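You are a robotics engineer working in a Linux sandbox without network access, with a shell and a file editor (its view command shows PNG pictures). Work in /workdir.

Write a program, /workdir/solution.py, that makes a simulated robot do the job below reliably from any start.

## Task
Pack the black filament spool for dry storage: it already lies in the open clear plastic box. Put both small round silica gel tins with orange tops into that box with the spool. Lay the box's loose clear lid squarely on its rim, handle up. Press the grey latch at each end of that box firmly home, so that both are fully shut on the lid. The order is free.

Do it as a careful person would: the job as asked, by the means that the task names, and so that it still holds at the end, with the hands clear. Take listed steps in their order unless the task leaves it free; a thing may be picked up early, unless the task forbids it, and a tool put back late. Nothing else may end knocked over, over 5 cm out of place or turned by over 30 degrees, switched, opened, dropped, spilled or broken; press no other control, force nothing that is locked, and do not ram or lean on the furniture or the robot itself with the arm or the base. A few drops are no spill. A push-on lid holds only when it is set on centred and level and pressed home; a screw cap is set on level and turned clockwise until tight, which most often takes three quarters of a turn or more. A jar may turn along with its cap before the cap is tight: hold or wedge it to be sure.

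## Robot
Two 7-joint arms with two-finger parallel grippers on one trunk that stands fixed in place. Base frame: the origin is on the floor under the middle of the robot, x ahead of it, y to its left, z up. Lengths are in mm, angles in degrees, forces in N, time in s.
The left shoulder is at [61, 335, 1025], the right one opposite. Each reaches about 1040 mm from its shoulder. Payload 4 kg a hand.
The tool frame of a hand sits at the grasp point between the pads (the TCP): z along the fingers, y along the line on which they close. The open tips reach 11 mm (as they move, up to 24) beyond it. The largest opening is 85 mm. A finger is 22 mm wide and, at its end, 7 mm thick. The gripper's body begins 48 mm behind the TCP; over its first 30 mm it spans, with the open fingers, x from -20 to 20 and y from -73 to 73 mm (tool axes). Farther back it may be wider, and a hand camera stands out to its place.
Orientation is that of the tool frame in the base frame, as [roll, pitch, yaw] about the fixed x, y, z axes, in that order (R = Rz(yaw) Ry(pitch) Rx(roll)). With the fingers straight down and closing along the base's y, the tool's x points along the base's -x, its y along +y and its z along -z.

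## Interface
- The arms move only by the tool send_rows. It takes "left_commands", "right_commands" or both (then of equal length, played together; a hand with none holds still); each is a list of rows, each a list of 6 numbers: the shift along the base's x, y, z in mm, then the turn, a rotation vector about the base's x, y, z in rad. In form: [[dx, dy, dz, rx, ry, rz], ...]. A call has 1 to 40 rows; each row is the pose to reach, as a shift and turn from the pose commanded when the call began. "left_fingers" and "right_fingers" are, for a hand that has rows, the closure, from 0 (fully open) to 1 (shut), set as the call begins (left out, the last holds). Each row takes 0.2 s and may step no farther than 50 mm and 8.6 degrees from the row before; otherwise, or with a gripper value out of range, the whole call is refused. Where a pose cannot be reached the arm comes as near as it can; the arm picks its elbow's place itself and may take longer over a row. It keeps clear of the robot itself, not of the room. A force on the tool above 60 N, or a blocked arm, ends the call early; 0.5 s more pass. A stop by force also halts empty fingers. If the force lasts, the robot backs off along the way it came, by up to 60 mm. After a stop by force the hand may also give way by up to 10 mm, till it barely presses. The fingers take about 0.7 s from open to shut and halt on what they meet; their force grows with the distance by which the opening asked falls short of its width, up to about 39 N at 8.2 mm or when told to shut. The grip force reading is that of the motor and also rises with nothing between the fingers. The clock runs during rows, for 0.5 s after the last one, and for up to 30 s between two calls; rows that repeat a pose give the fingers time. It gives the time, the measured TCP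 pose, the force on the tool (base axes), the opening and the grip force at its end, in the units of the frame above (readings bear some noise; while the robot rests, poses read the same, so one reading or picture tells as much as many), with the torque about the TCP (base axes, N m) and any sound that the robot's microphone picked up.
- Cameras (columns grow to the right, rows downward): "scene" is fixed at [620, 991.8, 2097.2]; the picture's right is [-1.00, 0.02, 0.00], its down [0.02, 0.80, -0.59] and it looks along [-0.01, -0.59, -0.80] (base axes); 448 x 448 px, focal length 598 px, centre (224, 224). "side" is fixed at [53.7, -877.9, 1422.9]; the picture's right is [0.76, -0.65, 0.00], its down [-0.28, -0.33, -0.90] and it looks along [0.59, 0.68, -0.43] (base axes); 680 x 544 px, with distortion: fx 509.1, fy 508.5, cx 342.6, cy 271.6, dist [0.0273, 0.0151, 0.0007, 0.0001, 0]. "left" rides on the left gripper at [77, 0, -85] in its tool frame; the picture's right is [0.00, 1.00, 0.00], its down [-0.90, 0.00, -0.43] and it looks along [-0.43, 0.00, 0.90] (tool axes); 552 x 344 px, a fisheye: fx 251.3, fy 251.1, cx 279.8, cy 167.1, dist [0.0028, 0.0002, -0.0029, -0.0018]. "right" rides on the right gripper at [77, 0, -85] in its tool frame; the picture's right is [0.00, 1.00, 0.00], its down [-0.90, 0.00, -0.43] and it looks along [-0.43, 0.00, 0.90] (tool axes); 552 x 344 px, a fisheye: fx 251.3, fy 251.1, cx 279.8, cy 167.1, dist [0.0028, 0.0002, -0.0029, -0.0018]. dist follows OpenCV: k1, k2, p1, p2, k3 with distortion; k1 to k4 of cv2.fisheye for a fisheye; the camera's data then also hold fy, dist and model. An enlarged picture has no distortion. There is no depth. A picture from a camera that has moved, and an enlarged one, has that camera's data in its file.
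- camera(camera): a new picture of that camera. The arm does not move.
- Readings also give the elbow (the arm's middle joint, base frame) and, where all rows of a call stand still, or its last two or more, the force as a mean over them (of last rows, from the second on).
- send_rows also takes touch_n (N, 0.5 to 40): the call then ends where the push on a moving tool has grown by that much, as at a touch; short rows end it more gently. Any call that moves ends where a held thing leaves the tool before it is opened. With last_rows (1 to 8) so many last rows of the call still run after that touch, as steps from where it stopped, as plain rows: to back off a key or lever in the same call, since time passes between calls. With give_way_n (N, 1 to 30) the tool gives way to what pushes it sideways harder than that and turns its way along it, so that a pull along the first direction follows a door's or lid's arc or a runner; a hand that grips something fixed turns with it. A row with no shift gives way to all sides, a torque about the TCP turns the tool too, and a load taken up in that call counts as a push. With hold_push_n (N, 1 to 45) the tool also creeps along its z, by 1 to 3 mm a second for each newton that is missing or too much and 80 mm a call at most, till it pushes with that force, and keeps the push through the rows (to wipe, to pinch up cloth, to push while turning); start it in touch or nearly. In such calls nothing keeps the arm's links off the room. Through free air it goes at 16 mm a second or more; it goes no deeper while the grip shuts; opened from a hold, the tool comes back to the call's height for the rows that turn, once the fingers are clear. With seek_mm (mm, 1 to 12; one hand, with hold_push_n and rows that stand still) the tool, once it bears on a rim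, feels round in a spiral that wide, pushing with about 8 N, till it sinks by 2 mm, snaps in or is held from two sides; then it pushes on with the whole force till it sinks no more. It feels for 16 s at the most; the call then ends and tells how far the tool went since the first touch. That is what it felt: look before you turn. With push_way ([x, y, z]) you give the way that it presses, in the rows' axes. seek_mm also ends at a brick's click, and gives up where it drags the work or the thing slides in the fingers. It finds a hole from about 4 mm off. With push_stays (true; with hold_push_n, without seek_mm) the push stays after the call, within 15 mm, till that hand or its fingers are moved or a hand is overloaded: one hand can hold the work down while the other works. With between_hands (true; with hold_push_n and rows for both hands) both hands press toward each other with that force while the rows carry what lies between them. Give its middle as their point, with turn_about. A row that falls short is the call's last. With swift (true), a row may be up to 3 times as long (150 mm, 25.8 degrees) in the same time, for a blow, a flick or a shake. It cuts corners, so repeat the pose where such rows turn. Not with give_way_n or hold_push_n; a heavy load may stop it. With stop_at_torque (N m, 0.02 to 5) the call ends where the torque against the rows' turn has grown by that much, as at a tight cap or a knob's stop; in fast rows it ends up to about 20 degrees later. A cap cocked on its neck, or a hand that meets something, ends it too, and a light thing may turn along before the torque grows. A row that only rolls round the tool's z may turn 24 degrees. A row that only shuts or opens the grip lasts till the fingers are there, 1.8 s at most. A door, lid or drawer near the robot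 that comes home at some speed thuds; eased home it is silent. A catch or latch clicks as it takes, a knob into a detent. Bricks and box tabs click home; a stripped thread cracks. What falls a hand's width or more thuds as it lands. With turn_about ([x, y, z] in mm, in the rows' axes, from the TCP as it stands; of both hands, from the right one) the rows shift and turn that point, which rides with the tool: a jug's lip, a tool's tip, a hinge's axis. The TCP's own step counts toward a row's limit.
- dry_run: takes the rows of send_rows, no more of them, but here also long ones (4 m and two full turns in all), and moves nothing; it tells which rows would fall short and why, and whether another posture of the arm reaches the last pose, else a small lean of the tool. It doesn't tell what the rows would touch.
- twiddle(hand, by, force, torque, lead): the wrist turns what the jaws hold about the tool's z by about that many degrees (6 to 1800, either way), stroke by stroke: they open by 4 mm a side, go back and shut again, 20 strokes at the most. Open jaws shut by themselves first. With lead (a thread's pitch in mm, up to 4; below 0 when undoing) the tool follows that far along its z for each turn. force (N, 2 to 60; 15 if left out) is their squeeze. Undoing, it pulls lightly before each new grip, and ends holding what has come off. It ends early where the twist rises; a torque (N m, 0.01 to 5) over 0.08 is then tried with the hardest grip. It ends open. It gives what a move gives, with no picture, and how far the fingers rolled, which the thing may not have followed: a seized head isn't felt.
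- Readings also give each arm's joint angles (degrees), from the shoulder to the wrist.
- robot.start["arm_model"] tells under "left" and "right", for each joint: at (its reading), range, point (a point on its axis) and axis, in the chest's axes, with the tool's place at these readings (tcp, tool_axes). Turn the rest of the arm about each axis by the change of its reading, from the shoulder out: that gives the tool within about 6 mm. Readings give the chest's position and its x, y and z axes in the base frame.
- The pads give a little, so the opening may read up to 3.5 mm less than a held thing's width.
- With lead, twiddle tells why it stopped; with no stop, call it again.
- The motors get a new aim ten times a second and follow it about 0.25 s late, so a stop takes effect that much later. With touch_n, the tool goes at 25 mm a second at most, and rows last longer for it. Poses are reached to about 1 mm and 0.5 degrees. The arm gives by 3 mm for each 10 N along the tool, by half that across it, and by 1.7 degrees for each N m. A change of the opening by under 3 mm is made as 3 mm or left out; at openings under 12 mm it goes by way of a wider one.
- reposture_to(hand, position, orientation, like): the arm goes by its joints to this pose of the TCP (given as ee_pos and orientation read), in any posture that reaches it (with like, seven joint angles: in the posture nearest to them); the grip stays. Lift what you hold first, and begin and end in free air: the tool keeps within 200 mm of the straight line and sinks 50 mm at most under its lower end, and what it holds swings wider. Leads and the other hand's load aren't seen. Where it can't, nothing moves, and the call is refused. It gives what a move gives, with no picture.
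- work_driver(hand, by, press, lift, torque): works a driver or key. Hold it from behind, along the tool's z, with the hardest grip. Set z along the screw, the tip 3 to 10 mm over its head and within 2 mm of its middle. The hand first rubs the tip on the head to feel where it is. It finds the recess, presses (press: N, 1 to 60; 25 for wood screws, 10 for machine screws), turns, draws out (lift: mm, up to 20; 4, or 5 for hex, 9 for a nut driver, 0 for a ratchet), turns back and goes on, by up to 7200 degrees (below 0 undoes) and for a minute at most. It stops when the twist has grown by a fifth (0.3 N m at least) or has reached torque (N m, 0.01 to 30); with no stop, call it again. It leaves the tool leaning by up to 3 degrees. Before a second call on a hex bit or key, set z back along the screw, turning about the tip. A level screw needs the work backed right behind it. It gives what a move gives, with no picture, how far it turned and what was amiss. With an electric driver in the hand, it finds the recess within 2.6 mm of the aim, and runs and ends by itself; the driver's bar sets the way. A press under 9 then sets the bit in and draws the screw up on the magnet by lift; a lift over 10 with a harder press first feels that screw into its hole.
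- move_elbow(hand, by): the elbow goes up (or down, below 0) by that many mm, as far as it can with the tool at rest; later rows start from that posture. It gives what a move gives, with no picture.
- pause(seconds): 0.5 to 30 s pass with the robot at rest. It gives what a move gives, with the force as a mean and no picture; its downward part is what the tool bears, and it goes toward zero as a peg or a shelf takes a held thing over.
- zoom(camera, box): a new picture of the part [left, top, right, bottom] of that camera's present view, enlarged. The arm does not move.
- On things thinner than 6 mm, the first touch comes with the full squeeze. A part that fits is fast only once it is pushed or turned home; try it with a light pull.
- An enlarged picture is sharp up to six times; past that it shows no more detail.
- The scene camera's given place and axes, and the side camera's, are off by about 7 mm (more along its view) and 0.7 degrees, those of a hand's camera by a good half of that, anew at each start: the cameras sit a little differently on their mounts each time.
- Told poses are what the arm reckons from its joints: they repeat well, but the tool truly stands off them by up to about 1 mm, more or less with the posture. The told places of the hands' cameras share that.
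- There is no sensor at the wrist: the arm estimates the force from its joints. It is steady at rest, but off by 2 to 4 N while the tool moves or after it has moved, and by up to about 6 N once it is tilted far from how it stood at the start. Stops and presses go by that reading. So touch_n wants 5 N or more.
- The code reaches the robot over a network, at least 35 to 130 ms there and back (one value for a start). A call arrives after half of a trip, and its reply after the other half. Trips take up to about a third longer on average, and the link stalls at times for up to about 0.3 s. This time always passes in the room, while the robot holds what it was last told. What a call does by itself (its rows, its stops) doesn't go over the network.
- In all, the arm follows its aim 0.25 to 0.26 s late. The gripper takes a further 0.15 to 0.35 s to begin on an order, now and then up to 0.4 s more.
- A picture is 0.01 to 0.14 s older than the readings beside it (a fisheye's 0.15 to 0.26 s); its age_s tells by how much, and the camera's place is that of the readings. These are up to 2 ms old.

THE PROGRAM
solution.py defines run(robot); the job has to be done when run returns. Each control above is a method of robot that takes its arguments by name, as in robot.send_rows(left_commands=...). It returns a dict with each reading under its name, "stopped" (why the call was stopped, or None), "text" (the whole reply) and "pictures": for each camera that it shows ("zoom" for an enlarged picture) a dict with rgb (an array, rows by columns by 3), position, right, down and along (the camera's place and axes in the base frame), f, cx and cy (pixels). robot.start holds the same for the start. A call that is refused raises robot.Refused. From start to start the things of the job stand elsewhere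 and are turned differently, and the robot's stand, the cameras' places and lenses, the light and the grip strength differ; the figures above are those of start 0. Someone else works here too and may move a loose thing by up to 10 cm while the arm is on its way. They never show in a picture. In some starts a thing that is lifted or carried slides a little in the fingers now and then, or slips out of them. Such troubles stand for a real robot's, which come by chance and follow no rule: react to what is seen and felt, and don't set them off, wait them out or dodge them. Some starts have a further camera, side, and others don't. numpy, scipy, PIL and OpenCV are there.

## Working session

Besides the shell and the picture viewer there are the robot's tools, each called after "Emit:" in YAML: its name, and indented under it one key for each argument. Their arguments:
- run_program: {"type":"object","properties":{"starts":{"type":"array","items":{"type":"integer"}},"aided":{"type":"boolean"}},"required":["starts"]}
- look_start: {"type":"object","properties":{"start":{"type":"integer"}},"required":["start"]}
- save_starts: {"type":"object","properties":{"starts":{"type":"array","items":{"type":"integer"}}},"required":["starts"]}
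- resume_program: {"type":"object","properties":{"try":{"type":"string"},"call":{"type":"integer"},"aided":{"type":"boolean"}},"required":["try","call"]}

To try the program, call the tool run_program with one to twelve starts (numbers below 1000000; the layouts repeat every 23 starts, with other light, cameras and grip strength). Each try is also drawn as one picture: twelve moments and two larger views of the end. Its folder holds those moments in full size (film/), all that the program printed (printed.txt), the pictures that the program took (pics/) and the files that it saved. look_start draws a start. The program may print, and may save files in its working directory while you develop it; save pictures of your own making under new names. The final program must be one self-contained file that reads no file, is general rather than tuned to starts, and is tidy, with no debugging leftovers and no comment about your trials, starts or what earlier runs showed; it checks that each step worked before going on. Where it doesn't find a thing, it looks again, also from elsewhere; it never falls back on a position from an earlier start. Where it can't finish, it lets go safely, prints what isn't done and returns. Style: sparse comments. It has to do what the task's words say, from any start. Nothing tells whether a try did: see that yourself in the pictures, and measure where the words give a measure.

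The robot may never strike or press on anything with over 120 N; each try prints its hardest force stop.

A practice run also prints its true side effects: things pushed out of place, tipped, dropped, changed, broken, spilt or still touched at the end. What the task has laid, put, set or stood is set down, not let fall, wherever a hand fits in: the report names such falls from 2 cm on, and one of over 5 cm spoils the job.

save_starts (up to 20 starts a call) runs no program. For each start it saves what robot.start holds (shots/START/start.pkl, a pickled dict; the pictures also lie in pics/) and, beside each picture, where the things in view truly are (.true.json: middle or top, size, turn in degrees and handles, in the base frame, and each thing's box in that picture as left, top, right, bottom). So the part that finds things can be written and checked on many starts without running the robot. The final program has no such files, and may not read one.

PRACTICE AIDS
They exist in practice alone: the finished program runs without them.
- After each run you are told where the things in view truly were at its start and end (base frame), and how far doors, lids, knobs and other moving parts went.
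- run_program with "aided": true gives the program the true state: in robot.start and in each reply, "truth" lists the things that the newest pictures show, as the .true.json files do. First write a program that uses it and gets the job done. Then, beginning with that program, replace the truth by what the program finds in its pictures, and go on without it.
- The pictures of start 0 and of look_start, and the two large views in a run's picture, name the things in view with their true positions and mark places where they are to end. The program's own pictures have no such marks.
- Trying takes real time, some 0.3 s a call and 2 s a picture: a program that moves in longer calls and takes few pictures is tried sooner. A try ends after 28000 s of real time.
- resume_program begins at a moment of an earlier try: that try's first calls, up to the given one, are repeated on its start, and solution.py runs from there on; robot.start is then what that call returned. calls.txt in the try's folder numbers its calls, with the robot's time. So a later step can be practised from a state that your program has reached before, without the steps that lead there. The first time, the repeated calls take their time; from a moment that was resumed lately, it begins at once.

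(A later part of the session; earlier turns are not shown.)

View /workdir/dev/m132.png

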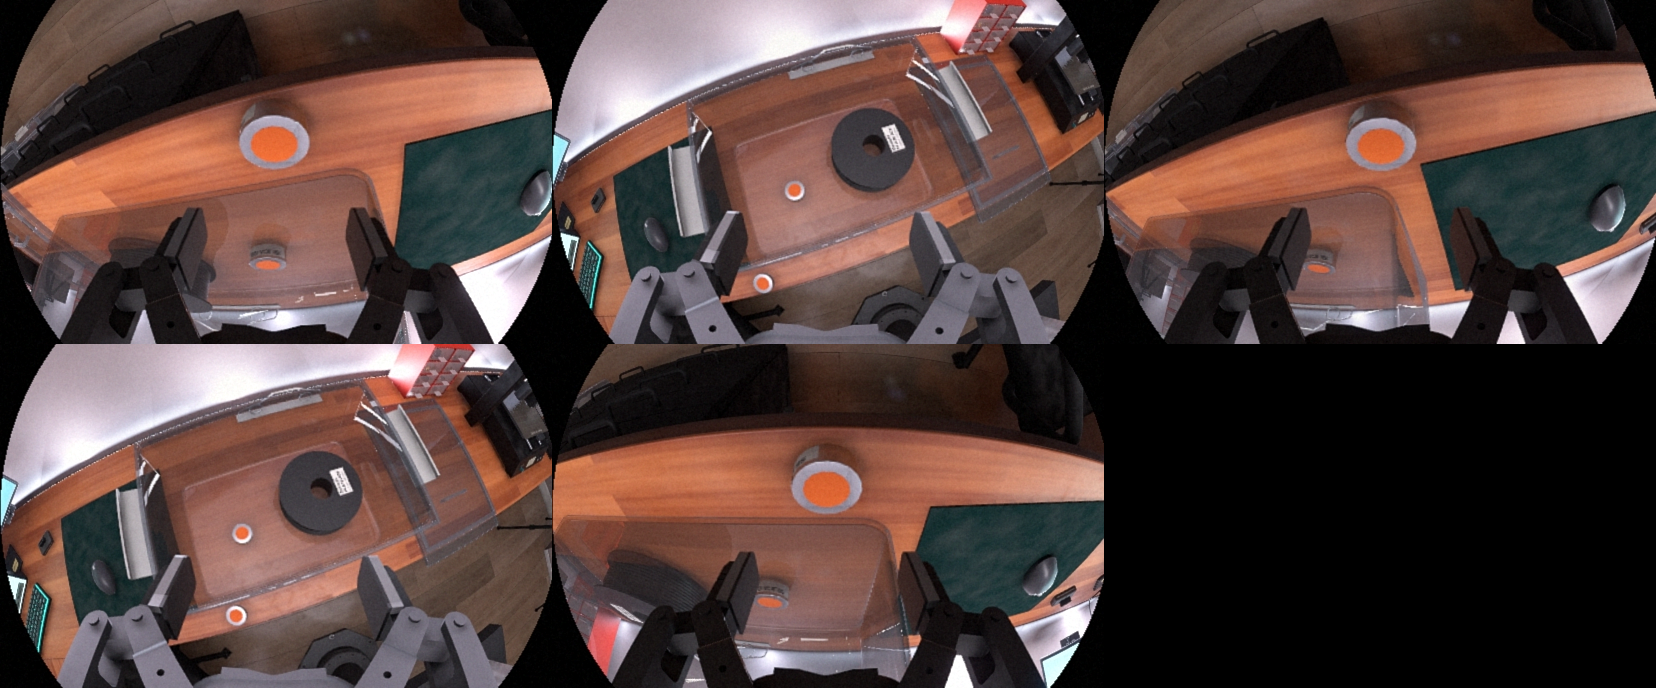

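Emit:
run_program:
  starts: [136,137,138,139,140,141,142,143,144,145,146]

```text
start 136: the program ran to its end; ended at 383 s after 157 calls; force stops 0; side effects: none; picture: runs/052_start136/film.png
truly, at the start (base frame, mm): silica gel tin middle [532.0, 286.0, 751.0], turned 4.0 degrees; low storage box top [750.0, 100.0, 744.0], turned 0.0 degrees; silica gel tin middle [530.0, 380.0, 751.0], turned -90.0 degrees; low storage box lid middle [730.0, -400.0, 765.0], turned -90.0 degrees; low storage box rim top [750.0, 100.0, 980.0], turned 0.0 degrees; low storage box front latch middle [750.0, -182.0, 950.0], turned to 70.0 degrees (shut 0.0, open 70.0); low storage box back latch middle [750.0, 382.0, 950.0], turned to 70.0 degrees (shut 0.0, open 70.0)
truly, at the end (base frame, mm): silica gel tin middle [803.0, 176.0, 755.0], turned 18.0 degrees; low storage box top [753.0, 100.0, 744.0], turned 0.0 degrees; silica gel tin middle [728.0, 201.0, 755.0], turned -97.0 degrees; low storage box lid middle [751.0, 102.0, 993.0], turned 1.0 degrees; low storage box rim top [753.0, 100.0, 980.0], turned 0.0 degrees; low storage box front latch middle [755.0, -153.0, 972.0], turned to 0.0 degrees (shut 0.0, open 70.0); low storage box back latch middle [751.0, 353.0, 972.0], turned to 0.0 degrees (shut 0.0, open 70.0); shaft coupler middle [1016.0, -464.0, 949.0], turned -90.0 degrees; mouse middle [730.0, 625.0, 761.0], turned -65.0 degrees; shaft coupler middle [1019.0, -498.0, 949.0], turned -107.0 degrees; mouse mat middle [775.0, 585.0, 741.0], turned -87.0 degrees; bed spring middle [1014.0, -461.0, 884.0], turned -97.0 degrees; bed spring middle [1013.0, -487.0, 884.0], turned -87.0 degrees; orange organiser top row left drawer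 middle [1054.0, -498.0, 948.0], slid to 0.0 (shut 0.0, open 80.0); bed spring middle [1013.0, -514.0, 884.0], turned -87.0 degrees; brass nozzle middle [1012.0, -565.0, 943.0], turned -82.0 degrees
truly, parts that move: low storage box front latch turns from 0 (shut) to 70 (open) degrees: 70 at the start, -0 to 70 on the way, 0 at the end; low storage box back latch turns from 0 (shut) to 70 (open) degrees: 70 at the start, -0 to 70 on the way, 0 at the end; mouse wheel turns from 0 (shut) to 360 (open) degrees: 0 at the start, 0 to 0 on the way, -0 at the end; keyboard right key slides from 0 (shut) to 4 (open) mm: -0 at the start, -0 to -0 on the way, -0 at the end; keyboard down key slides from 0 (shut) to 4 (open) mm: -0 at the start, -0 to -0 on the way, -0 at the end; left desk unit top drawer slides from 0 (shut) to 400 (open) mm: 0 at the start, 0 to 0 on the way, 0 at the end; left desk unit fourth drawer slides from 0 (shut) to 400 (open) mm: 0 at the start, 0 to 0 on the way, 0 at the end; keyboard up key slides from 0 (shut) to 4 (open) mm: -0 at the start, -0 to -0 on the way, -0 at the end
The left arm stopped: stopped in row 4 (left hand): the held thing left the tool; the commanded pose is now the measured one.

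start 137: the program ran to its end; ended at 356 s after 145 calls; force stops 0; side effects: none; picture: runs/052_start137/film.png
truly, at the start (base frame, mm): silica gel tin middle [530.0, 450.0, 751.0], turned -90.0 degrees; low storage box top [750.0, 100.0, 744.0], turned 0.0 degrees; silica gel tin middle [538.0, 303.0, 751.0], turned 59.0 degrees; low storage box lid middle [730.0, -400.0, 765.0], turned -90.0 degrees; low storage box rim top [750.0, 100.0, 980.0], turned 0.0 degrees; low storage box front latch middle [750.0, -182.0, 950.0], turned to 70.0 degrees (shut 0.0, open 70.0); low storage box back latch middle [750.0, 382.0, 950.0], turned to 70.0 degrees (shut 0.0, open 70.0)
truly, at the end (base frame, mm): silica gel tin middle [730.0, 203.0, 755.0], turned -90.0 degrees; low storage box top [753.0, 100.0, 744.0], turned 0.0 degrees; silica gel tin middle [805.0, 203.0, 755.0], turned 60.0 degrees; low storage box lid middle [752.0, 102.0, 993.0], turned 0.0 degrees; low storage box rim top [753.0, 100.0, 980.0], turned 0.0 degrees; low storage box front latch middle [754.0, -153.0, 972.0], turned to 0.0 degrees (shut 0.0, open 70.0); low storage box back latch middle [752.0, 354.0, 972.0], turned to 0.0 degrees (shut 0.0, open 70.0); shaft coupler middle [1016.0, -464.0, 949.0], turned -90.0 degrees; mouse wheel middle [757.0, 638.0, 770.0], turned to 0.0 degrees (shut 0.0, open 360.0); mouse middle [730.0, 625.0, 761.0], turned -65.0 degrees; shaft coupler middle [1019.0, -498.0, 949.0], turned -107.0 degrees; mouse mat middle [775.0, 585.0, 741.0], turned -87.0 degrees; bed spring middle [1014.0, -461.0, 884.0], turned -97.0 degrees; bed spring middle [1013.0, -487.0, 884.0], turned -87.0 degrees; orange organiser top row left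 drawer middle [1054.0, -498.0, 948.0], slid to 0.0 (shut 0.0, open 80.0); bed spring middle [1013.0, -514.0, 884.0], turned -87.0 degrees
truly, parts that move: low storage box front latch turns from 0 (shut) to 70 (open) degrees: 70 at the start, -0 to 70 on the way, 0 at the end; low storage box back latch turns from 0 (shut) to 70 (open) degrees: 70 at the start, -0 to 70 on the way, 0 at the end; mouse wheel turns from 0 (shut) to 360 (open) degrees: 0 at the start, 0 to 0 on the way, 0 at the end; keyboard right key slides from 0 (shut) to 4 (open) mm: -0 at the start, -0 to -0 on the way, -0 at the end; keyboard down key slides from 0 (shut) to 4 (open) mm: -0 at the start, -0 to -0 on the way, -0 at the end; left desk unit top drawer slides from 0 (shut) to 400 (open) mm: 0 at the start, 0 to 0 on the way, 0 at the end; left desk unit fourth drawer slides from 0 (shut) to 400 (open) mm: 0 at the start, 0 to 0 on the way, 0 at the end; desk light power switch slides from 0 (shut) to 14 (open) mm: 14 at the start, 14 to 14 on the way, 14 at the end

start 138: the program ran to its end; ended at 348 s after 140 calls; force stops 0; side effects: none; picture: runs/052_start138/film.png
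truly, at the start (base frame, mm): silica gel tin middle [584.0, 492.0, 751.0], turned 89.0 degrees; low storage box top [800.0, 100.0, 744.0], turned 0.0 degrees; silica gel tin middle [581.0, 275.0, 751.0], turned 94.0 degrees; low storage box lid middle [780.0, -400.0, 765.0], turned -90.0 degrees; low storage box rim top [800.0, 100.0, 980.0], turned 0.0 degrees; low storage box front latch middle [800.0, -182.0, 950.0], turned to 70.0 degrees (shut 0.0, open 70.0); low storage box back latch middle [800.0, 382.0, 950.0], turned to 70.0 degrees (shut 0.0, open 70.0)
truly, at the end (base frame, mm): silica gel tin middle [827.0, 222.0, 755.0], turned 60.0 degrees; low storage box top [800.0, 98.0, 744.0], turned 0.0 degrees; silica gel tin middle [849.0, 145.0, 755.0], turned 87.0 degrees; low storage box lid middle [800.0, 100.0, 993.0], turned 0.0 degrees; low storage box rim top [800.0, 98.0, 980.0], turned 0.0 degrees; low storage box front latch middle [800.0, -155.0, 972.0], turned to 0.0 degrees (shut 0.0, open 70.0); low storage box back latch middle [800.0, 351.0, 972.0], turned to 0.0 degrees (shut 0.0, open 70.0); shaft coupler middle [1066.0, -464.0, 949.0], turned -90.0 degrees; mouse middle [780.0, 625.0, 761.0], turned -65.0 degrees; mouse mat middle [825.0, 585.0, 741.0], turned -87.0 degrees; shaft coupler middle [1069.0, -498.0, 949.0], turned -107.0 degrees; bed spring middle [1064.0, -461.0, 884.0], turned -97.0 degrees; bed spring middle [1063.0, -487.0, 884.0], turned -87.0 degrees; orange organiser top row left drawer middle [1104.0, -498.0, 948.0], slid to 0.0 (shut 0.0, open 80.0); bed spring middle [1063.0, -514.0, 884.0], turned -87.0 degrees; filament spool middle [810.0, -10.0, 775.0], turned 0.0 degrees
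truly, parts that move: low storage box front latch turns from 0 (shut) to 70 (open) degrees: 70 at the start, -0 to 70 on the way, 0 at the end; low storage box back latch turns from 0 (shut) to 70 (open) degrees: 70 at the start, -0 to 70 on the way, 0 at the end; office chair seat turns from 0 (shut) to 360 (open) degrees: -0 at the start, -0 to -0 on the way, -0 at the end; keyboard right key slides from 0 (shut) to 4 (open) mm: -0 at the start, -0 to -0 on the way, -0 at the end; mouse wheel turns from 0 (shut) to 360 (open) degrees: -0 at the start, -0 to -0 on the way, 0 at the end; left desk unit top drawer slides from 0 (shut) to 400 (open) mm: 0 at the start, 0 to 0 on the way, 0 at the end; left desk unit fourth drawer slides from 0 (shut) to 400 (open) mm: 0 at the start, 0 to 0 on the way, 0 at the end; keyboard down key slides from 0 (shut) to 4 (open) mm: -0 at the start, -0 to -0 on the way, -0 at the end

start 139: the program ran to its end; ended at 355 s after 145 calls; force stops 0; side effects: none; picture: runs/052_start139/film.png
truly, at the start (base frame, mm): silica gel tin middle [530.0, 450.0, 751.0], turned -90.0 degrees; low storage box top [750.0, 100.0, 744.0], turned 0.0 degrees; silica gel tin middle [538.0, 295.0, 751.0], turned -108.0 degrees; low storage box lid middle [715.0, -397.0, 765.0], turned -87.0 degrees; low storage box rim top [750.0, 100.0, 980.0], turned 0.0 degrees; low storage box front latch middle [750.0, -182.0, 950.0], turned to 70.0 degrees (shut 0.0, open 70.0); low storage box back latch middle [750.0, 382.0, 950.0], turned to 70.0 degrees (shut 0.0, open 70.0)
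truly, at the end (base frame, mm): silica gel tin middle [727.0, 201.0, 755.0], turned -90.0 degrees; low storage box top [750.0, 99.0, 744.0], turned 0.0 degrees; silica gel tin middle [801.0, 200.0, 755.0], turned -106.0 degrees; low storage box lid middle [751.0, 99.0, 993.0], turned 0.0 degrees; low storage box rim top [750.0, 99.0, 980.0], turned 0.0 degrees; low storage box front latch middle [749.0, -154.0, 972.0], turned to 0.0 degrees (shut 0.0, open 70.0); low storage box back latch middle [750.0, 353.0, 972.0], turned to 0.0 degrees (shut 0.0, open 70.0); shaft coupler middle [1017.0, -464.0, 949.0], turned -90.0 degrees; mouse middle [730.0, 625.0, 761.0], turned -65.0 degrees; shaft coupler middle [1019.0, -498.0, 949.0], turned -107.0 degrees; mouse mat middle [775.0, 585.0, 741.0], turned -87.0 degrees; bed spring middle [1014.0, -461.0, 884.0], turned -97.0 degrees; bed spring middle [1013.0, -487.0, 884.0], turned -87.0 degrees; orange organiser top row left drawer middle [1054.0, -498.0, 948.0], slid to 0.0 (shut 0.0, open 80.0); bed spring middle [1013.0, -514.0, 884.0], turned -87.0 degrees; filament spool middle [760.0, -9.0, 775.0], turned 0.0 degrees
truly, parts that move: low storage box front latch turns from 0 (shut) to 70 (open) degrees: 70 at the start, -0 to 70 on the way, 0 at the end; low storage box back latch turns from 0 (shut) to 70 (open) degrees: 70 at the start, -0 to 70 on the way, 0 at the end; mouse wheel turns from 0 (shut) to 360 (open) degrees: 0 at the start, 0 to 0 on the way, -0 at the end; keyboard right key slides from 0 (shut) to 4 (open) mm: -0 at the start, -0 to -0 on the way, -0 at the end; keyboard down key slides from 0 (shut) to 4 (open) mm: -0 at the start, -0 to -0 on the way, -0 at the end; left desk unit top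 drawer slides from 0 (shut) to 400 (open) mm: 0 at the start, 0 to 0 on the way, 0 at the end; left desk unit fourth drawer slides from 0 (shut) to 400 (open) mm: 0 at the start, 0 to 0 on the way, 0 at the end; desk light power switch slides from 0 (shut) to 14 (open) mm: 14 at the start, 14 to 14 on the way, 14 at the end

start 140: the program ran to its end; ended at 378 s after 153 calls; force stops 0; side effects: none; picture: runs/052_start140/film.png
truly, at the start (base frame, mm): silica gel tin middle [530.0, 450.0, 751.0], turned -90.0 degrees; low storage box top [750.0, 100.0, 744.0], turned 0.0 degrees; silica gel tin middle [536.0, 292.0, 751.0], turned 82.0 degrees; low storage box lid middle [730.0, -400.0, 765.0], turned -90.0 degrees; low storage box rim top [750.0, 100.0, 980.0], turned 0.0 degrees; low storage box front latch middle [750.0, -182.0, 950.0], turned to 70.0 degrees (shut 0.0, open 70.0); low storage box back latch middle [750.0, 382.0, 950.0], turned to 70.0 degrees (shut 0.0, open 70.0)
truly, at the end (base frame, mm): silica gel tin middle [826.0, 202.0, 755.0], turned -111.0 degrees; low storage box top [750.0, 99.0, 744.0], turned 0.0 degrees; silica gel tin middle [751.0, 176.0, 755.0], turned 75.0 degrees; low storage box lid middle [749.0, 100.0, 993.0], turned 0.0 degrees; low storage box rim top [750.0, 99.0, 980.0], turned 0.0 degrees; low storage box front latch middle [750.0, -155.0, 972.0], turned to 0.0 degrees (shut 0.0, open 70.0); low storage box back latch middle [750.0, 352.0, 972.0], turned to 0.0 degrees (shut 0.0, open 70.0); shaft coupler middle [1016.0, -464.0, 949.0], turned -90.0 degrees; shaft coupler middle [1019.0, -498.0, 949.0], turned -107.0 degrees; mouse middle [730.0, 625.0, 761.0], turned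 -65.0 degrees; mouse mat middle [775.0, 585.0, 741.0], turned -87.0 degrees; bed spring middle [1014.0, -461.0, 884.0], turned -97.0 degrees; bed spring middle [1013.0, -487.0, 884.0], turned -87.0 degrees; orange organiser top row left drawer middle [1054.0, -498.0, 948.0], slid to 0.0 (shut 0.0, open 80.0); bed spring middle [1013.0, -514.0, 884.0], turned -87.0 degrees; filament spool middle [760.0, -10.0, 775.0], turned 0.0 degrees
truly, parts that move: low storage box front latch turns from 0 (shut) to 70 (open) degrees: 70 at the start, -0 to 70 on the way, 0 at the end; low storage box back latch turns from 0 (shut) to 70 (open) degrees: 70 at the start, -0 to 70 on the way, 0 at the end; keyboard right key slides from 0 (shut) to 4 (open) mm: -0 at the start, -0 to -0 on the way, -0 at the end; keyboard down key slides from 0 (shut) to 4 (open) mm: -0 at the start, -0 to -0 on the way, -0 at the end; mouse wheel turns from 0 (shut) to 360 (open) degrees: 0 at the start, 0 to 0 on the way, 0 at the end; left desk unit top drawer slides from 0 (shut) to 400 (open) mm: 0 at the start, 0 to 0 on the way, 0 at the end; left desk unit fourth drawer slides from 0 (shut) to 400 (open) mm: 0 at the start, 0 to 0 on the way, 0 at the end; left desk unit middle drawer slides from 0 (shut) to 400 (open) mm: 0 at the start, 0 to 0 on the way, 0 at the end
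The left hand missed its grip.

start 141: the program ran to its end; ended at 337 s after 137 calls; force stops 0; side effects: none; picture: runs/052_start141/film.png
truly, at the start (base frame, mm): silica gel tin middle [530.0, 450.0, 751.0], turned -90.0 degrees; low storage box top [750.0, 100.0, 744.0], turned 0.0 degrees; silica gel tin middle [536.0, 323.0, 751.0], turned -68.0 degrees; low storage box lid middle [702.0, -414.0, 765.0], turned -95.0 degrees; low storage box rim top [750.0, 100.0, 980.0], turned 0.0 degrees; low storage box front latch middle [750.0, -182.0, 950.0], turned to 70.0 degrees (shut 0.0, open 70.0); low storage box back latch middle [750.0, 382.0, 950.0], turned to 70.0 degrees (shut 0.0, open 70.0)
truly, at the end (base frame, mm): silica gel tin middle [727.0, 197.0, 755.0], turned -90.0 degrees; low storage box top [751.0, 97.0, 744.0], turned 0.0 degrees; silica gel tin middle [802.0, 198.0, 755.0], turned -75.0 degrees; low storage box lid middle [750.0, 98.0, 993.0], turned 1.0 degrees; low storage box rim top [751.0, 97.0, 980.0], turned 0.0 degrees; low storage box front latch middle [752.0, -156.0, 972.0], turned to 0.0 degrees (shut 0.0, open 70.0); low storage box back latch middle [750.0, 350.0, 972.0], turned to 0.0 degrees (shut 0.0, open 70.0); shaft coupler middle [1016.0, -464.0, 949.0], turned -90.0 degrees; shaft coupler middle [1019.0, -498.0, 949.0], turned -107.0 degrees; mouse middle [730.0, 625.0, 761.0], turned -65.0 degrees; mouse mat middle [775.0, 585.0, 741.0], turned -87.0 degrees; bed spring middle [1014.0, -461.0, 884.0], turned -97.0 degrees; bed spring middle [1013.0, -487.0, 884.0], turned -87.0 degrees; orange organiser top row left drawer middle [1054.0, -498.0, 948.0], slid to 0.0 (shut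 0.0, open 80.0); bed spring middle [1013.0, -514.0, 884.0], turned -87.0 degrees; filament spool middle [761.0, -11.0, 775.0], turned 0.0 degrees
truly, parts that move: low storage box front latch turns from 0 (shut) to 70 (open) degrees: 70 at the start, -0 to 70 on the way, 0 at the end; low storage box back latch turns from 0 (shut) to 70 (open) degrees: 70 at the start, -0 to 70 on the way, 0 at the end; mouse wheel turns from 0 (shut) to 360 (open) degrees: 0 at the start, 0 to 0 on the way, -0 at the end; keyboard right key slides from 0 (shut) to 4 (open) mm: -0 at the start, -0 to -0 on the way, -0 at the end; keyboard down key slides from 0 (shut) to 4 (open) mm: -0 at the start, -0 to -0 on the way, -0 at the end; left desk unit top drawer slides from 0 (shut) to 400 (open) mm: 0 at the start, 0 to 0 on the way, 0 at the end; left desk unit fourth drawer slides from 0 (shut) to 400 (open) mm: 0 at the start, 0 to 0 on the way, 0 at the end; desk light power switch slides from 0 (shut) to 14 (open) mm: 14 at the start, 14 to 14 on the way, 14 at the end

start 142: the program ran to its end; ended at 346 s after 134 calls; force stops 0; side effects: none; picture: runs/052_start142/film.png
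truly, at the start (base frame, mm): silica gel tin middle [92.0, 658.0, 751.0], turned -45.0 degrees; low storage box top [495.0, 566.0, 744.0], turned 45.0 degrees; silica gel tin middle [195.0, 559.0, 751.0], turned -41.0 degrees; low storage box lid middle [834.0, 198.0, 765.0], turned -45.0 degrees; low storage box rim top [495.0, 566.0, 980.0], turned 45.0 degrees; low storage box front latch middle [695.0, 366.0, 950.0], turned to 70.0 degrees (shut 0.0, open 70.0); low storage box back latch middle [295.0, 765.0, 950.0], turned to 70.0 degrees (shut 0.0, open 70.0)
truly, at the end (base frame, mm): silica gel tin middle [372.0, 618.0, 755.0], turned -45.0 degrees; low storage box top [495.0, 565.0, 744.0], turned 45.0 degrees; silica gel tin middle [478.0, 655.0, 755.0], turned 17.0 degrees; low storage box lid middle [496.0, 565.0, 993.0], turned 45.0 degrees; low storage box rim top [495.0, 565.0, 980.0], turned 45.0 degrees; low storage box front latch middle [675.0, 387.0, 972.0], turned to 0.0 degrees (shut 0.0, open 70.0); low storage box back latch middle [315.0, 743.0, 972.0], turned to 0.0 degrees (shut 0.0, open 70.0); mouse middle [110.0, 923.0, 761.0], turned -20.0 degrees; mouse mat middle [170.0, 926.0, 741.0], turned -42.0 degrees; shaft coupler middle [1082.0, 355.0, 949.0], turned -45.0 degrees; filament spool middle [579.0, 496.0, 775.0], turned 45.0 degrees; shaft coupler middle [1108.0, 334.0, 949.0], turned -62.0 degrees; bed spring middle [1078.0, 355.0, 884.0], turned -52.0 degrees
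truly, parts that move: low storage box front latch turns from 0 (shut) to 70 (open) degrees: 70 at the start, -0 to 70 on the way, 0 at the end; low storage box back latch turns from 0 (shut) to 70 (open) degrees: 70 at the start, -0 to 70 on the way, 0 at the end; mouse wheel turns from 0 (shut) to 360 (open) degrees: 0 at the start, 0 to 0 on the way, 0 at the end; keyboard down key slides from 0 (shut) to 4 (open) mm: -0 at the start, -0 to -0 on the way, -0 at the end; keyboard right key slides from 0 (shut) to 4 (open) mm: -0 at the start, -0 to -0 on the way, -0 at the end; left desk unit top drawer slides from 0 (shut) to 400 (open) mm: 0 at the start, 0 to 0 on the way, 0 at the end; left desk unit fourth drawer slides from 0 (shut) to 400 (open) mm: 0 at the start, 0 to 0 on the way, 0 at the end; left desk unit middle drawer slides from 0 (shut) to 400 (open) mm: 0 at the start, 0 to 0 on the way, 0 at the end

start 143: the program ran to its end; ended at 330 s after 137 calls; force stops 0; side effects: none; picture: runs/052_start143/film.png
truly, at the start (base frame, mm): silica gel tin middle [533.0, 556.0, 751.0], turned 92.0 degrees; low storage box top [750.0, 100.0, 744.0], turned 0.0 degrees; silica gel tin middle [530.0, 380.0, 751.0], turned -90.0 degrees; low storage box lid middle [730.0, -400.0, 765.0], turned -90.0 degrees; low storage box rim top [750.0, 100.0, 980.0], turned 0.0 degrees; low storage box front latch middle [750.0, -182.0, 950.0], turned to 70.0 degrees (shut 0.0, open 70.0); low storage box back latch middle [750.0, 382.0, 950.0], turned to 70.0 degrees (shut 0.0, open 70.0)
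truly, at the end (base frame, mm): silica gel tin middle [802.0, 223.0, 755.0], turned 90.0 degrees; low storage box top [750.0, 99.0, 744.0], turned 0.0 degrees; silica gel tin middle [727.0, 198.0, 755.0], turned -75.0 degrees; low storage box lid middle [750.0, 100.0, 993.0], turned 0.0 degrees; low storage box rim top [750.0, 99.0, 980.0], turned 0.0 degrees; low storage box front latch middle [750.0, -155.0, 972.0], turned to 0.0 degrees (shut 0.0, open 70.0); low storage box back latch middle [750.0, 352.0, 972.0], turned to 0.0 degrees (shut 0.0, open 70.0); shaft coupler middle [1017.0, -464.0, 949.0], turned -90.0 degrees; mouse middle [730.0, 625.0, 761.0], turned -65.0 degrees; shaft coupler middle [1019.0, -498.0, 949.0], turned -107.0 degrees; mouse mat middle [775.0, 585.0, 741.0], turned -87.0 degrees; bed spring middle [1014.0, -461.0, 884.0], turned -97.0 degrees; bed spring middle [1013.0, -487.0, 884.0], turned -87.0 degrees; orange organiser top row left drawer middle [1054.0, -498.0, 948.0], slid to 0.0 (shut 0.0, open 80.0); bed spring middle [1013.0, -514.0, 884.0], turned -87.0 degrees; brass nozzle middle [1012.0, -565.0, 943.0], turned -82.0 degrees
truly, parts that move: low storage box front latch turns from 0 (shut) to 70 (open) degrees: 70 at the start, -0 to 70 on the way, 0 at the end; low storage box back latch turns from 0 (shut) to 70 (open) degrees: 70 at the start, -0 to 70 on the way, 0 at the end; desk light power switch slides from 0 (shut) to 14 (open) mm: 14 at the start, 14 to 14 on the way, 14 at the end; keyboard right key slides from 0 (shut) to 4 (open) mm: -0 at the start, -0 to -0 on the way, -0 at the end; keyboard down key slides from 0 (shut) to 4 (open) mm: -0 at the start, -0 to -0 on the way, -0 at the end; office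 chair seat turns from 0 (shut) to 360 (open) degrees: -0 at the start, -0 to -0 on the way, -0 at the end; keyboard left key slides from 0 (shut) to 4 (open) mm: -0 at the start, -0 to -0 on the way, -0 at the end; keyboard up key slides from 0 (shut) to 4 (open) mm: -0 at the start, -0 to -0 on the way, -0 at the end

start 144: the program ran to its end; ended at 336 s after 140 calls; force stops 0; side effects: none; picture: runs/052_start144/film.png
truly, at the start (base frame, mm): silica gel tin middle [530.0, 477.0, 751.0], turned -82.0 degrees; low storage box top [750.0, 100.0, 744.0], turned 0.0 degrees; silica gel tin middle [530.0, 380.0, 751.0], turned -90.0 degrees; low storage box lid middle [730.0, -400.0, 765.0], turned -90.0 degrees; low storage box rim top [750.0, 100.0, 980.0], turned 0.0 degrees; low storage box front latch middle [750.0, -182.0, 950.0], turned to 70.0 degrees (shut 0.0, open 70.0); low storage box back latch middle [750.0, 382.0, 950.0], turned to 70.0 degrees (shut 0.0, open 70.0)
truly, at the end (base frame, mm): silica gel tin middle [803.0, 227.0, 755.0], turned -95.0 degrees; low storage box top [753.0, 100.0, 744.0], turned 0.0 degrees; silica gel tin middle [729.0, 200.0, 755.0], turned -112.0 degrees; low storage box lid middle [752.0, 101.0, 993.0], turned 0.0 degrees; low storage box rim top [753.0, 100.0, 980.0], turned 0.0 degrees; low storage box front latch middle [754.0, -153.0, 972.0], turned to 0.0 degrees (shut 0.0, open 70.0); low storage box back latch middle [752.0, 353.0, 972.0], turned to 0.0 degrees (shut 0.0, open 70.0); shaft coupler middle [1016.0, -464.0, 949.0], turned -90.0 degrees; mouse middle [730.0, 625.0, 761.0], turned -65.0 degrees; mouse mat middle [775.0, 585.0, 741.0], turned -87.0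 degrees; shaft coupler middle [1019.0, -498.0, 949.0], turned -107.0 degrees; bed spring middle [1014.0, -461.0, 884.0], turned -97.0 degrees; bed spring middle [1013.0, -487.0, 884.0], turned -87.0 degrees; filament spool middle [763.0, -8.0, 775.0], turned 0.0 degrees; orange organiser top row left drawer middle [1054.0, -498.0, 948.0], slid to 0.0 (shut 0.0, open 80.0); bed spring middle [1013.0, -514.0, 884.0], turned -87.0 degrees
truly, parts that move: low storage box front latch turns from 0 (shut) to 70 (open) degrees: 70 at the start, -0 to 70 on the way, 0 at the end; low storage box back latch turns from 0 (shut) to 70 (open) degrees: 70 at the start, -0 to 70 on the way, 0 at the end; office chair seat turns from 0 (shut) to 360 (open) degrees: -0 at the start, -0 to -0 on the way, -0 at the end; keyboard right key slides from 0 (shut) to 4 (open) mm: -0 at the start, -0 to -0 on the way, -0 at the end; keyboard down key slides from 0 (shut) to 4 (open) mm: -0 at the start, -0 to -0 on the way, -0 at the end; mouse wheel turns from 0 (shut) to 360 (open) degrees: 0 at the start, 0 to 0 on the way, 0 at the end; left desk unit top drawer slides from 0 (shut) to 400 (open) mm: 0 at the start, 0 to 0 on the way, 0 at the end; left desk unit fourth drawer slides from 0 (shut) to 400 (open) mm: 0 at the start, 0 to 0 on the way, 0 at the end

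start 145: the program ran to its end; ended at 415 s after 168 calls; force stops 0; side effects: none; picture: runs/052_start145/film.png
truly, at the start (base frame, mm): silica gel tin middle [530.0, 450.0, 751.0], turned -90.0 degrees; low storage box top [750.0, 100.0, 744.0], turned 0.0 degrees; silica gel tin middle [532.0, 327.0, 751.0], turned -26.0 degrees; low storage box lid middle [730.0, -400.0, 765.0], turned -90.0 degrees; low storage box rim top [750.0, 100.0, 980.0], turned 0.0 degrees; low storage box front latch middle [750.0, -182.0, 950.0], turned to 70.0 degrees (shut 0.0, open 70.0); low storage box back latch middle [750.0, 382.0, 950.0], turned to 70.0 degrees (shut 0.0, open 70.0)
truly, at the end (base frame, mm): silica gel tin middle [803.0, 223.0, 755.0], turned -83.0 degrees; low storage box top [751.0, 98.0, 744.0], turned 0.0 degrees; silica gel tin middle [728.0, 198.0, 755.0], turned -9.0 degrees; low storage box lid middle [751.0, 99.0, 993.0], turned 1.0 degrees; low storage box rim top [751.0, 98.0, 980.0], turned 0.0 degrees; low storage box front latch middle [752.0, -156.0, 972.0], turned to 0.0 degrees (shut 0.0, open 70.0); low storage box back latch middle [750.0, 351.0, 972.0], turned to 0.0 degrees (shut 0.0, open 70.0); shaft coupler middle [1016.0, -464.0, 949.0], turned -90.0 degrees; shaft coupler middle [1019.0, -498.0, 949.0], turned -107.0 degrees; mouse middle [730.0, 625.0, 761.0], turned -65.0 degrees; mouse mat middle [775.0, 585.0, 741.0], turned -87.0 degrees; bed spring middle [1014.0, -461.0, 884.0], turned -97.0 degrees; bed spring middle [1013.0, -487.0, 884.0], turned -87.0 degrees; orange organiser top row left drawer middle [1054.0, -498.0, 948.0], slid to 0.0 (shut 0.0, open 80.0); bed spring middle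 [1013.0, -514.0, 884.0], turned -87.0 degrees; filament spool middle [761.0, -10.0, 775.0], turned 0.0 degrees
truly, parts that move: low storage box front latch turns from 0 (shut) to 70 (open) degrees: 70 at the start, -0 to 70 on the way, 0 at the end; low storage box back latch turns from 0 (shut) to 70 (open) degrees: 70 at the start, -0 to 70 on the way, 0 at the end; keyboard right key slides from 0 (shut) to 4 (open) mm: -0 at the start, -0 to -0 on the way, -0 at the end; keyboard down key slides from 0 (shut) to 4 (open) mm: -0 at the start, -0 to -0 on the way, -0 at the end; mouse wheel turns from 0 (shut) to 360 (open) degrees: -0 at the start, -0 to -0 on the way, 0 at the end; left desk unit top drawer slides from 0 (shut) to 400 (open) mm: 0 at the start, 0 to 0 on the way, 0 at the end; left desk unit fourth drawer slides from 0 (shut) to 400 (open) mm: 0 at the start, 0 to 0 on the way, 0 at the end; orange organiser top row left drawer slides from 0 (shut) to 80 (open) mm: 0 at the start, 0 to 0 on the way, 0 at the end
The left hand missed its grip.

start 146: the program ran to its end; ended at 362 s after 152 calls; force stops 0; side effects: none; picture: runs/052_start146/film.png
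truly, at the start (base frame, mm): silica gel tin middle [530.0, 500.0, 751.0], turned -90.0 degrees; low storage box top [750.0, 150.0, 744.0], turned 0.0 degrees; silica gel tin middle [530.0, 430.0, 751.0], turned -90.0 degrees; low storage box lid middle [700.0, -337.0, 765.0], turned -94.0 degrees; low storage box rim top [750.0, 150.0, 980.0], turned 0.0 degrees; low storage box front latch middle [750.0, -132.0, 950.0], turned to 70.0 degrees (shut 0.0, open 70.0); low storage box back latch middle [750.0, 432.0, 950.0], turned to 70.0 degrees (shut 0.0, open 70.0)
truly, at the end (base frame, mm): silica gel tin middle [727.0, 248.0, 755.0], turned -164.0 degrees; low storage box top [751.0, 150.0, 744.0], turned 0.0 degrees; silica gel tin middle [827.0, 249.0, 755.0], turned -103.0 degrees; low storage box lid middle [751.0, 151.0, 993.0], turned 0.0 degrees; low storage box rim top [751.0, 150.0, 980.0], turned 0.0 degrees; low storage box front latch middle [752.0, -103.0, 972.0], turned to 0.0 degrees (shut 0.0, open 70.0); low storage box back latch middle [750.0, 403.0, 972.0], turned to 0.0 degrees (shut 0.0, open 70.0); shaft coupler middle [1016.0, -414.0, 949.0], turned -90.0 degrees; mouse middle [730.0, 675.0, 761.0], turned -65.0 degrees; mouse mat middle [775.0, 635.0, 741.0], turned -87.0 degrees; shaft coupler middle [1019.0, -448.0, 949.0], turned -107.0 degrees; bed spring middle [1014.0, -411.0, 884.0], turned -97.0 degrees; bed spring middle [1013.0, -437.0, 884.0], turned -87.0 degrees; filament spool middle [761.0, 42.0, 775.0], turned 0.0 degrees; orange organiser top row left drawer middle [1054.0, -448.0, 948.0], slid to 0.0 (shut 0.0, open 80.0); bed spring middle [1013.0, -464.0, 884.0], turned -87.0 degrees
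truly, parts that move: low storage box front latch turns from 0 (shut) to 70 (open) degrees: 70 at the start, -0 to 70 on the way, 0 at the end; low storage box back latch turns from 0 (shut) to 70 (open) degrees: 70 at the start, -0 to 70 on the way, 0 at the end; keyboard right key slides from 0 (shut) to 4 (open) mm: -0 at the start, -0 to -0 on the way, -0 at the end; mouse wheel turns from 0 (shut) to 360 (open) degrees: -0 at the start, -0 to -0 on the way, 0 at the end; keyboard down key slides from 0 (shut) to 4 (open) mm: -0 at the start, -0 to -0 on the way, -0 at the end; left desk unit top drawer slides from 0 (shut) to 400 (open) mm: 0 at the start, 0 to 0 on the way, 0 at the end; left desk unit fourth drawer slides from 0 (shut) to 400 (open) mm: 0 at the start, 0 to 0 on the way, 0 at the end; orange organiser top row left drawer slides from 0 (shut) to 80 (open) mm: 0 at the start, 0 to 0 on the way, 0 at the end
The fingers met something on their way to the tin.
```

```bash
cd /workdir; md5sum solution.py runs/047_start124/solution.py runs/052_start146/solution.py; for d in runs/047_* runs/052_*; do [ -s $d/printed.txt ] && echo "$d: $(cut -c1-90 $d/printed.txt | tr '\n' '|')"; done
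```

```text
4eab74a169765ba80910a0dfd5d588a7  solution.py
4eab74a169765ba80910a0dfd5d588a7  runs/047_start124/solution.py
4eab74a169765ba80910a0dfd5d588a7  runs/052_start146/solution.py
runs/047_start130: The tin is not where it was seen.|
runs/047_start131: The tin is not where it was seen.|
runs/047_start132: The left arm stopped: stopped in row 8 (left hand): the held thing left the tool; the comm|The left hand missed its grip.|
runs/047_start133: The left hand missed its grip.|
runs/047_start134: The left hand missed its grip.|
runs/047_start135: The left arm stopped: stopped in row 5 (left hand): the held thing left the tool; the comm|
runs/052_start136: The left arm stopped: stopped in row 4 (left hand): the held thing left the tool; the comm|
runs/052_start140: The left hand missed its grip.|
runs/052_start145: The left hand missed its grip.|
runs/052_start146: The fingers met something on their way to the tin.|
```

View /workdir/runs/052_start146/film.png

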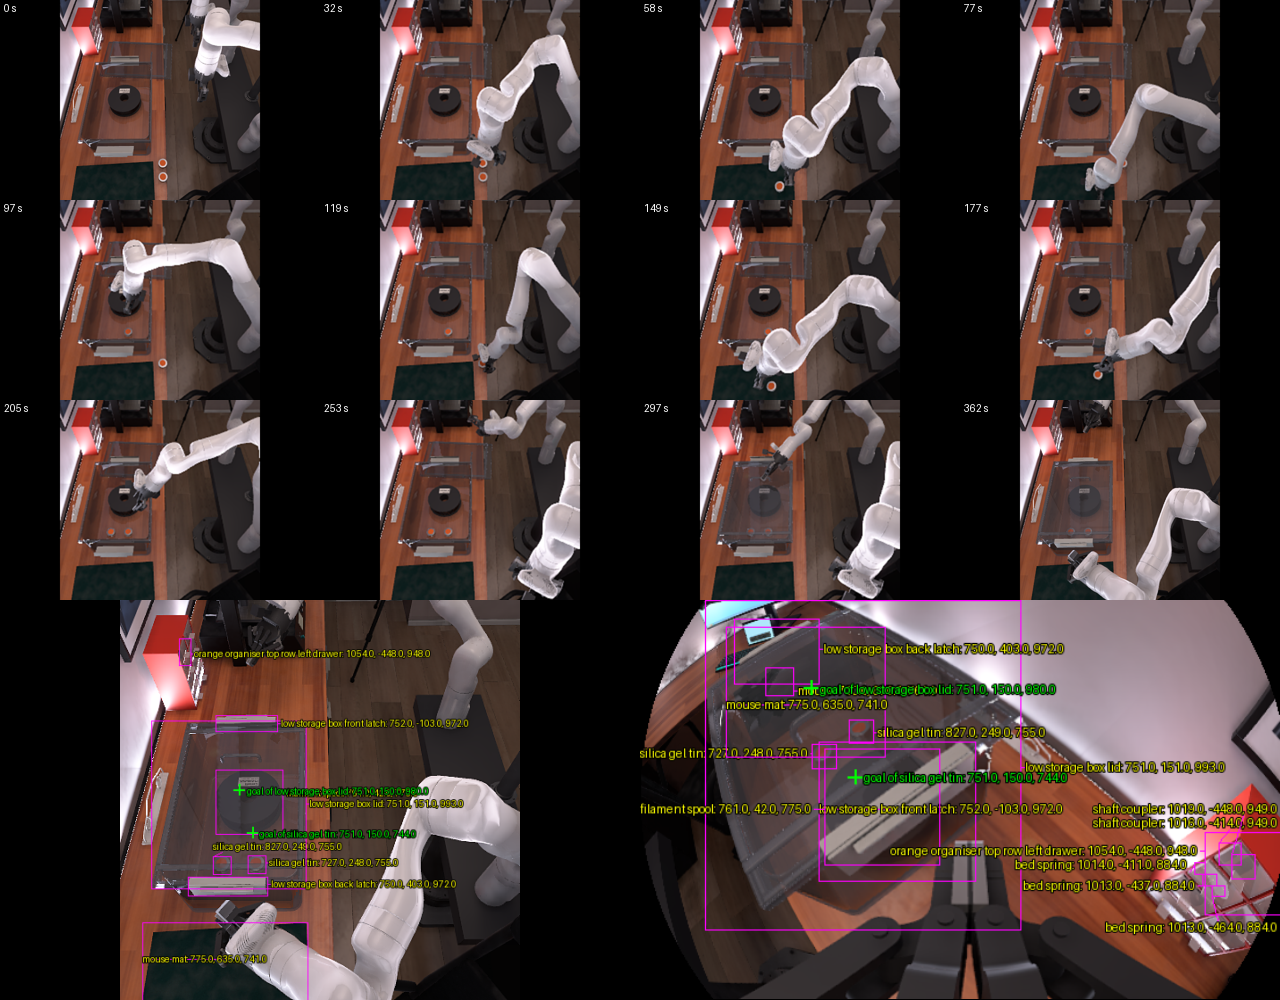

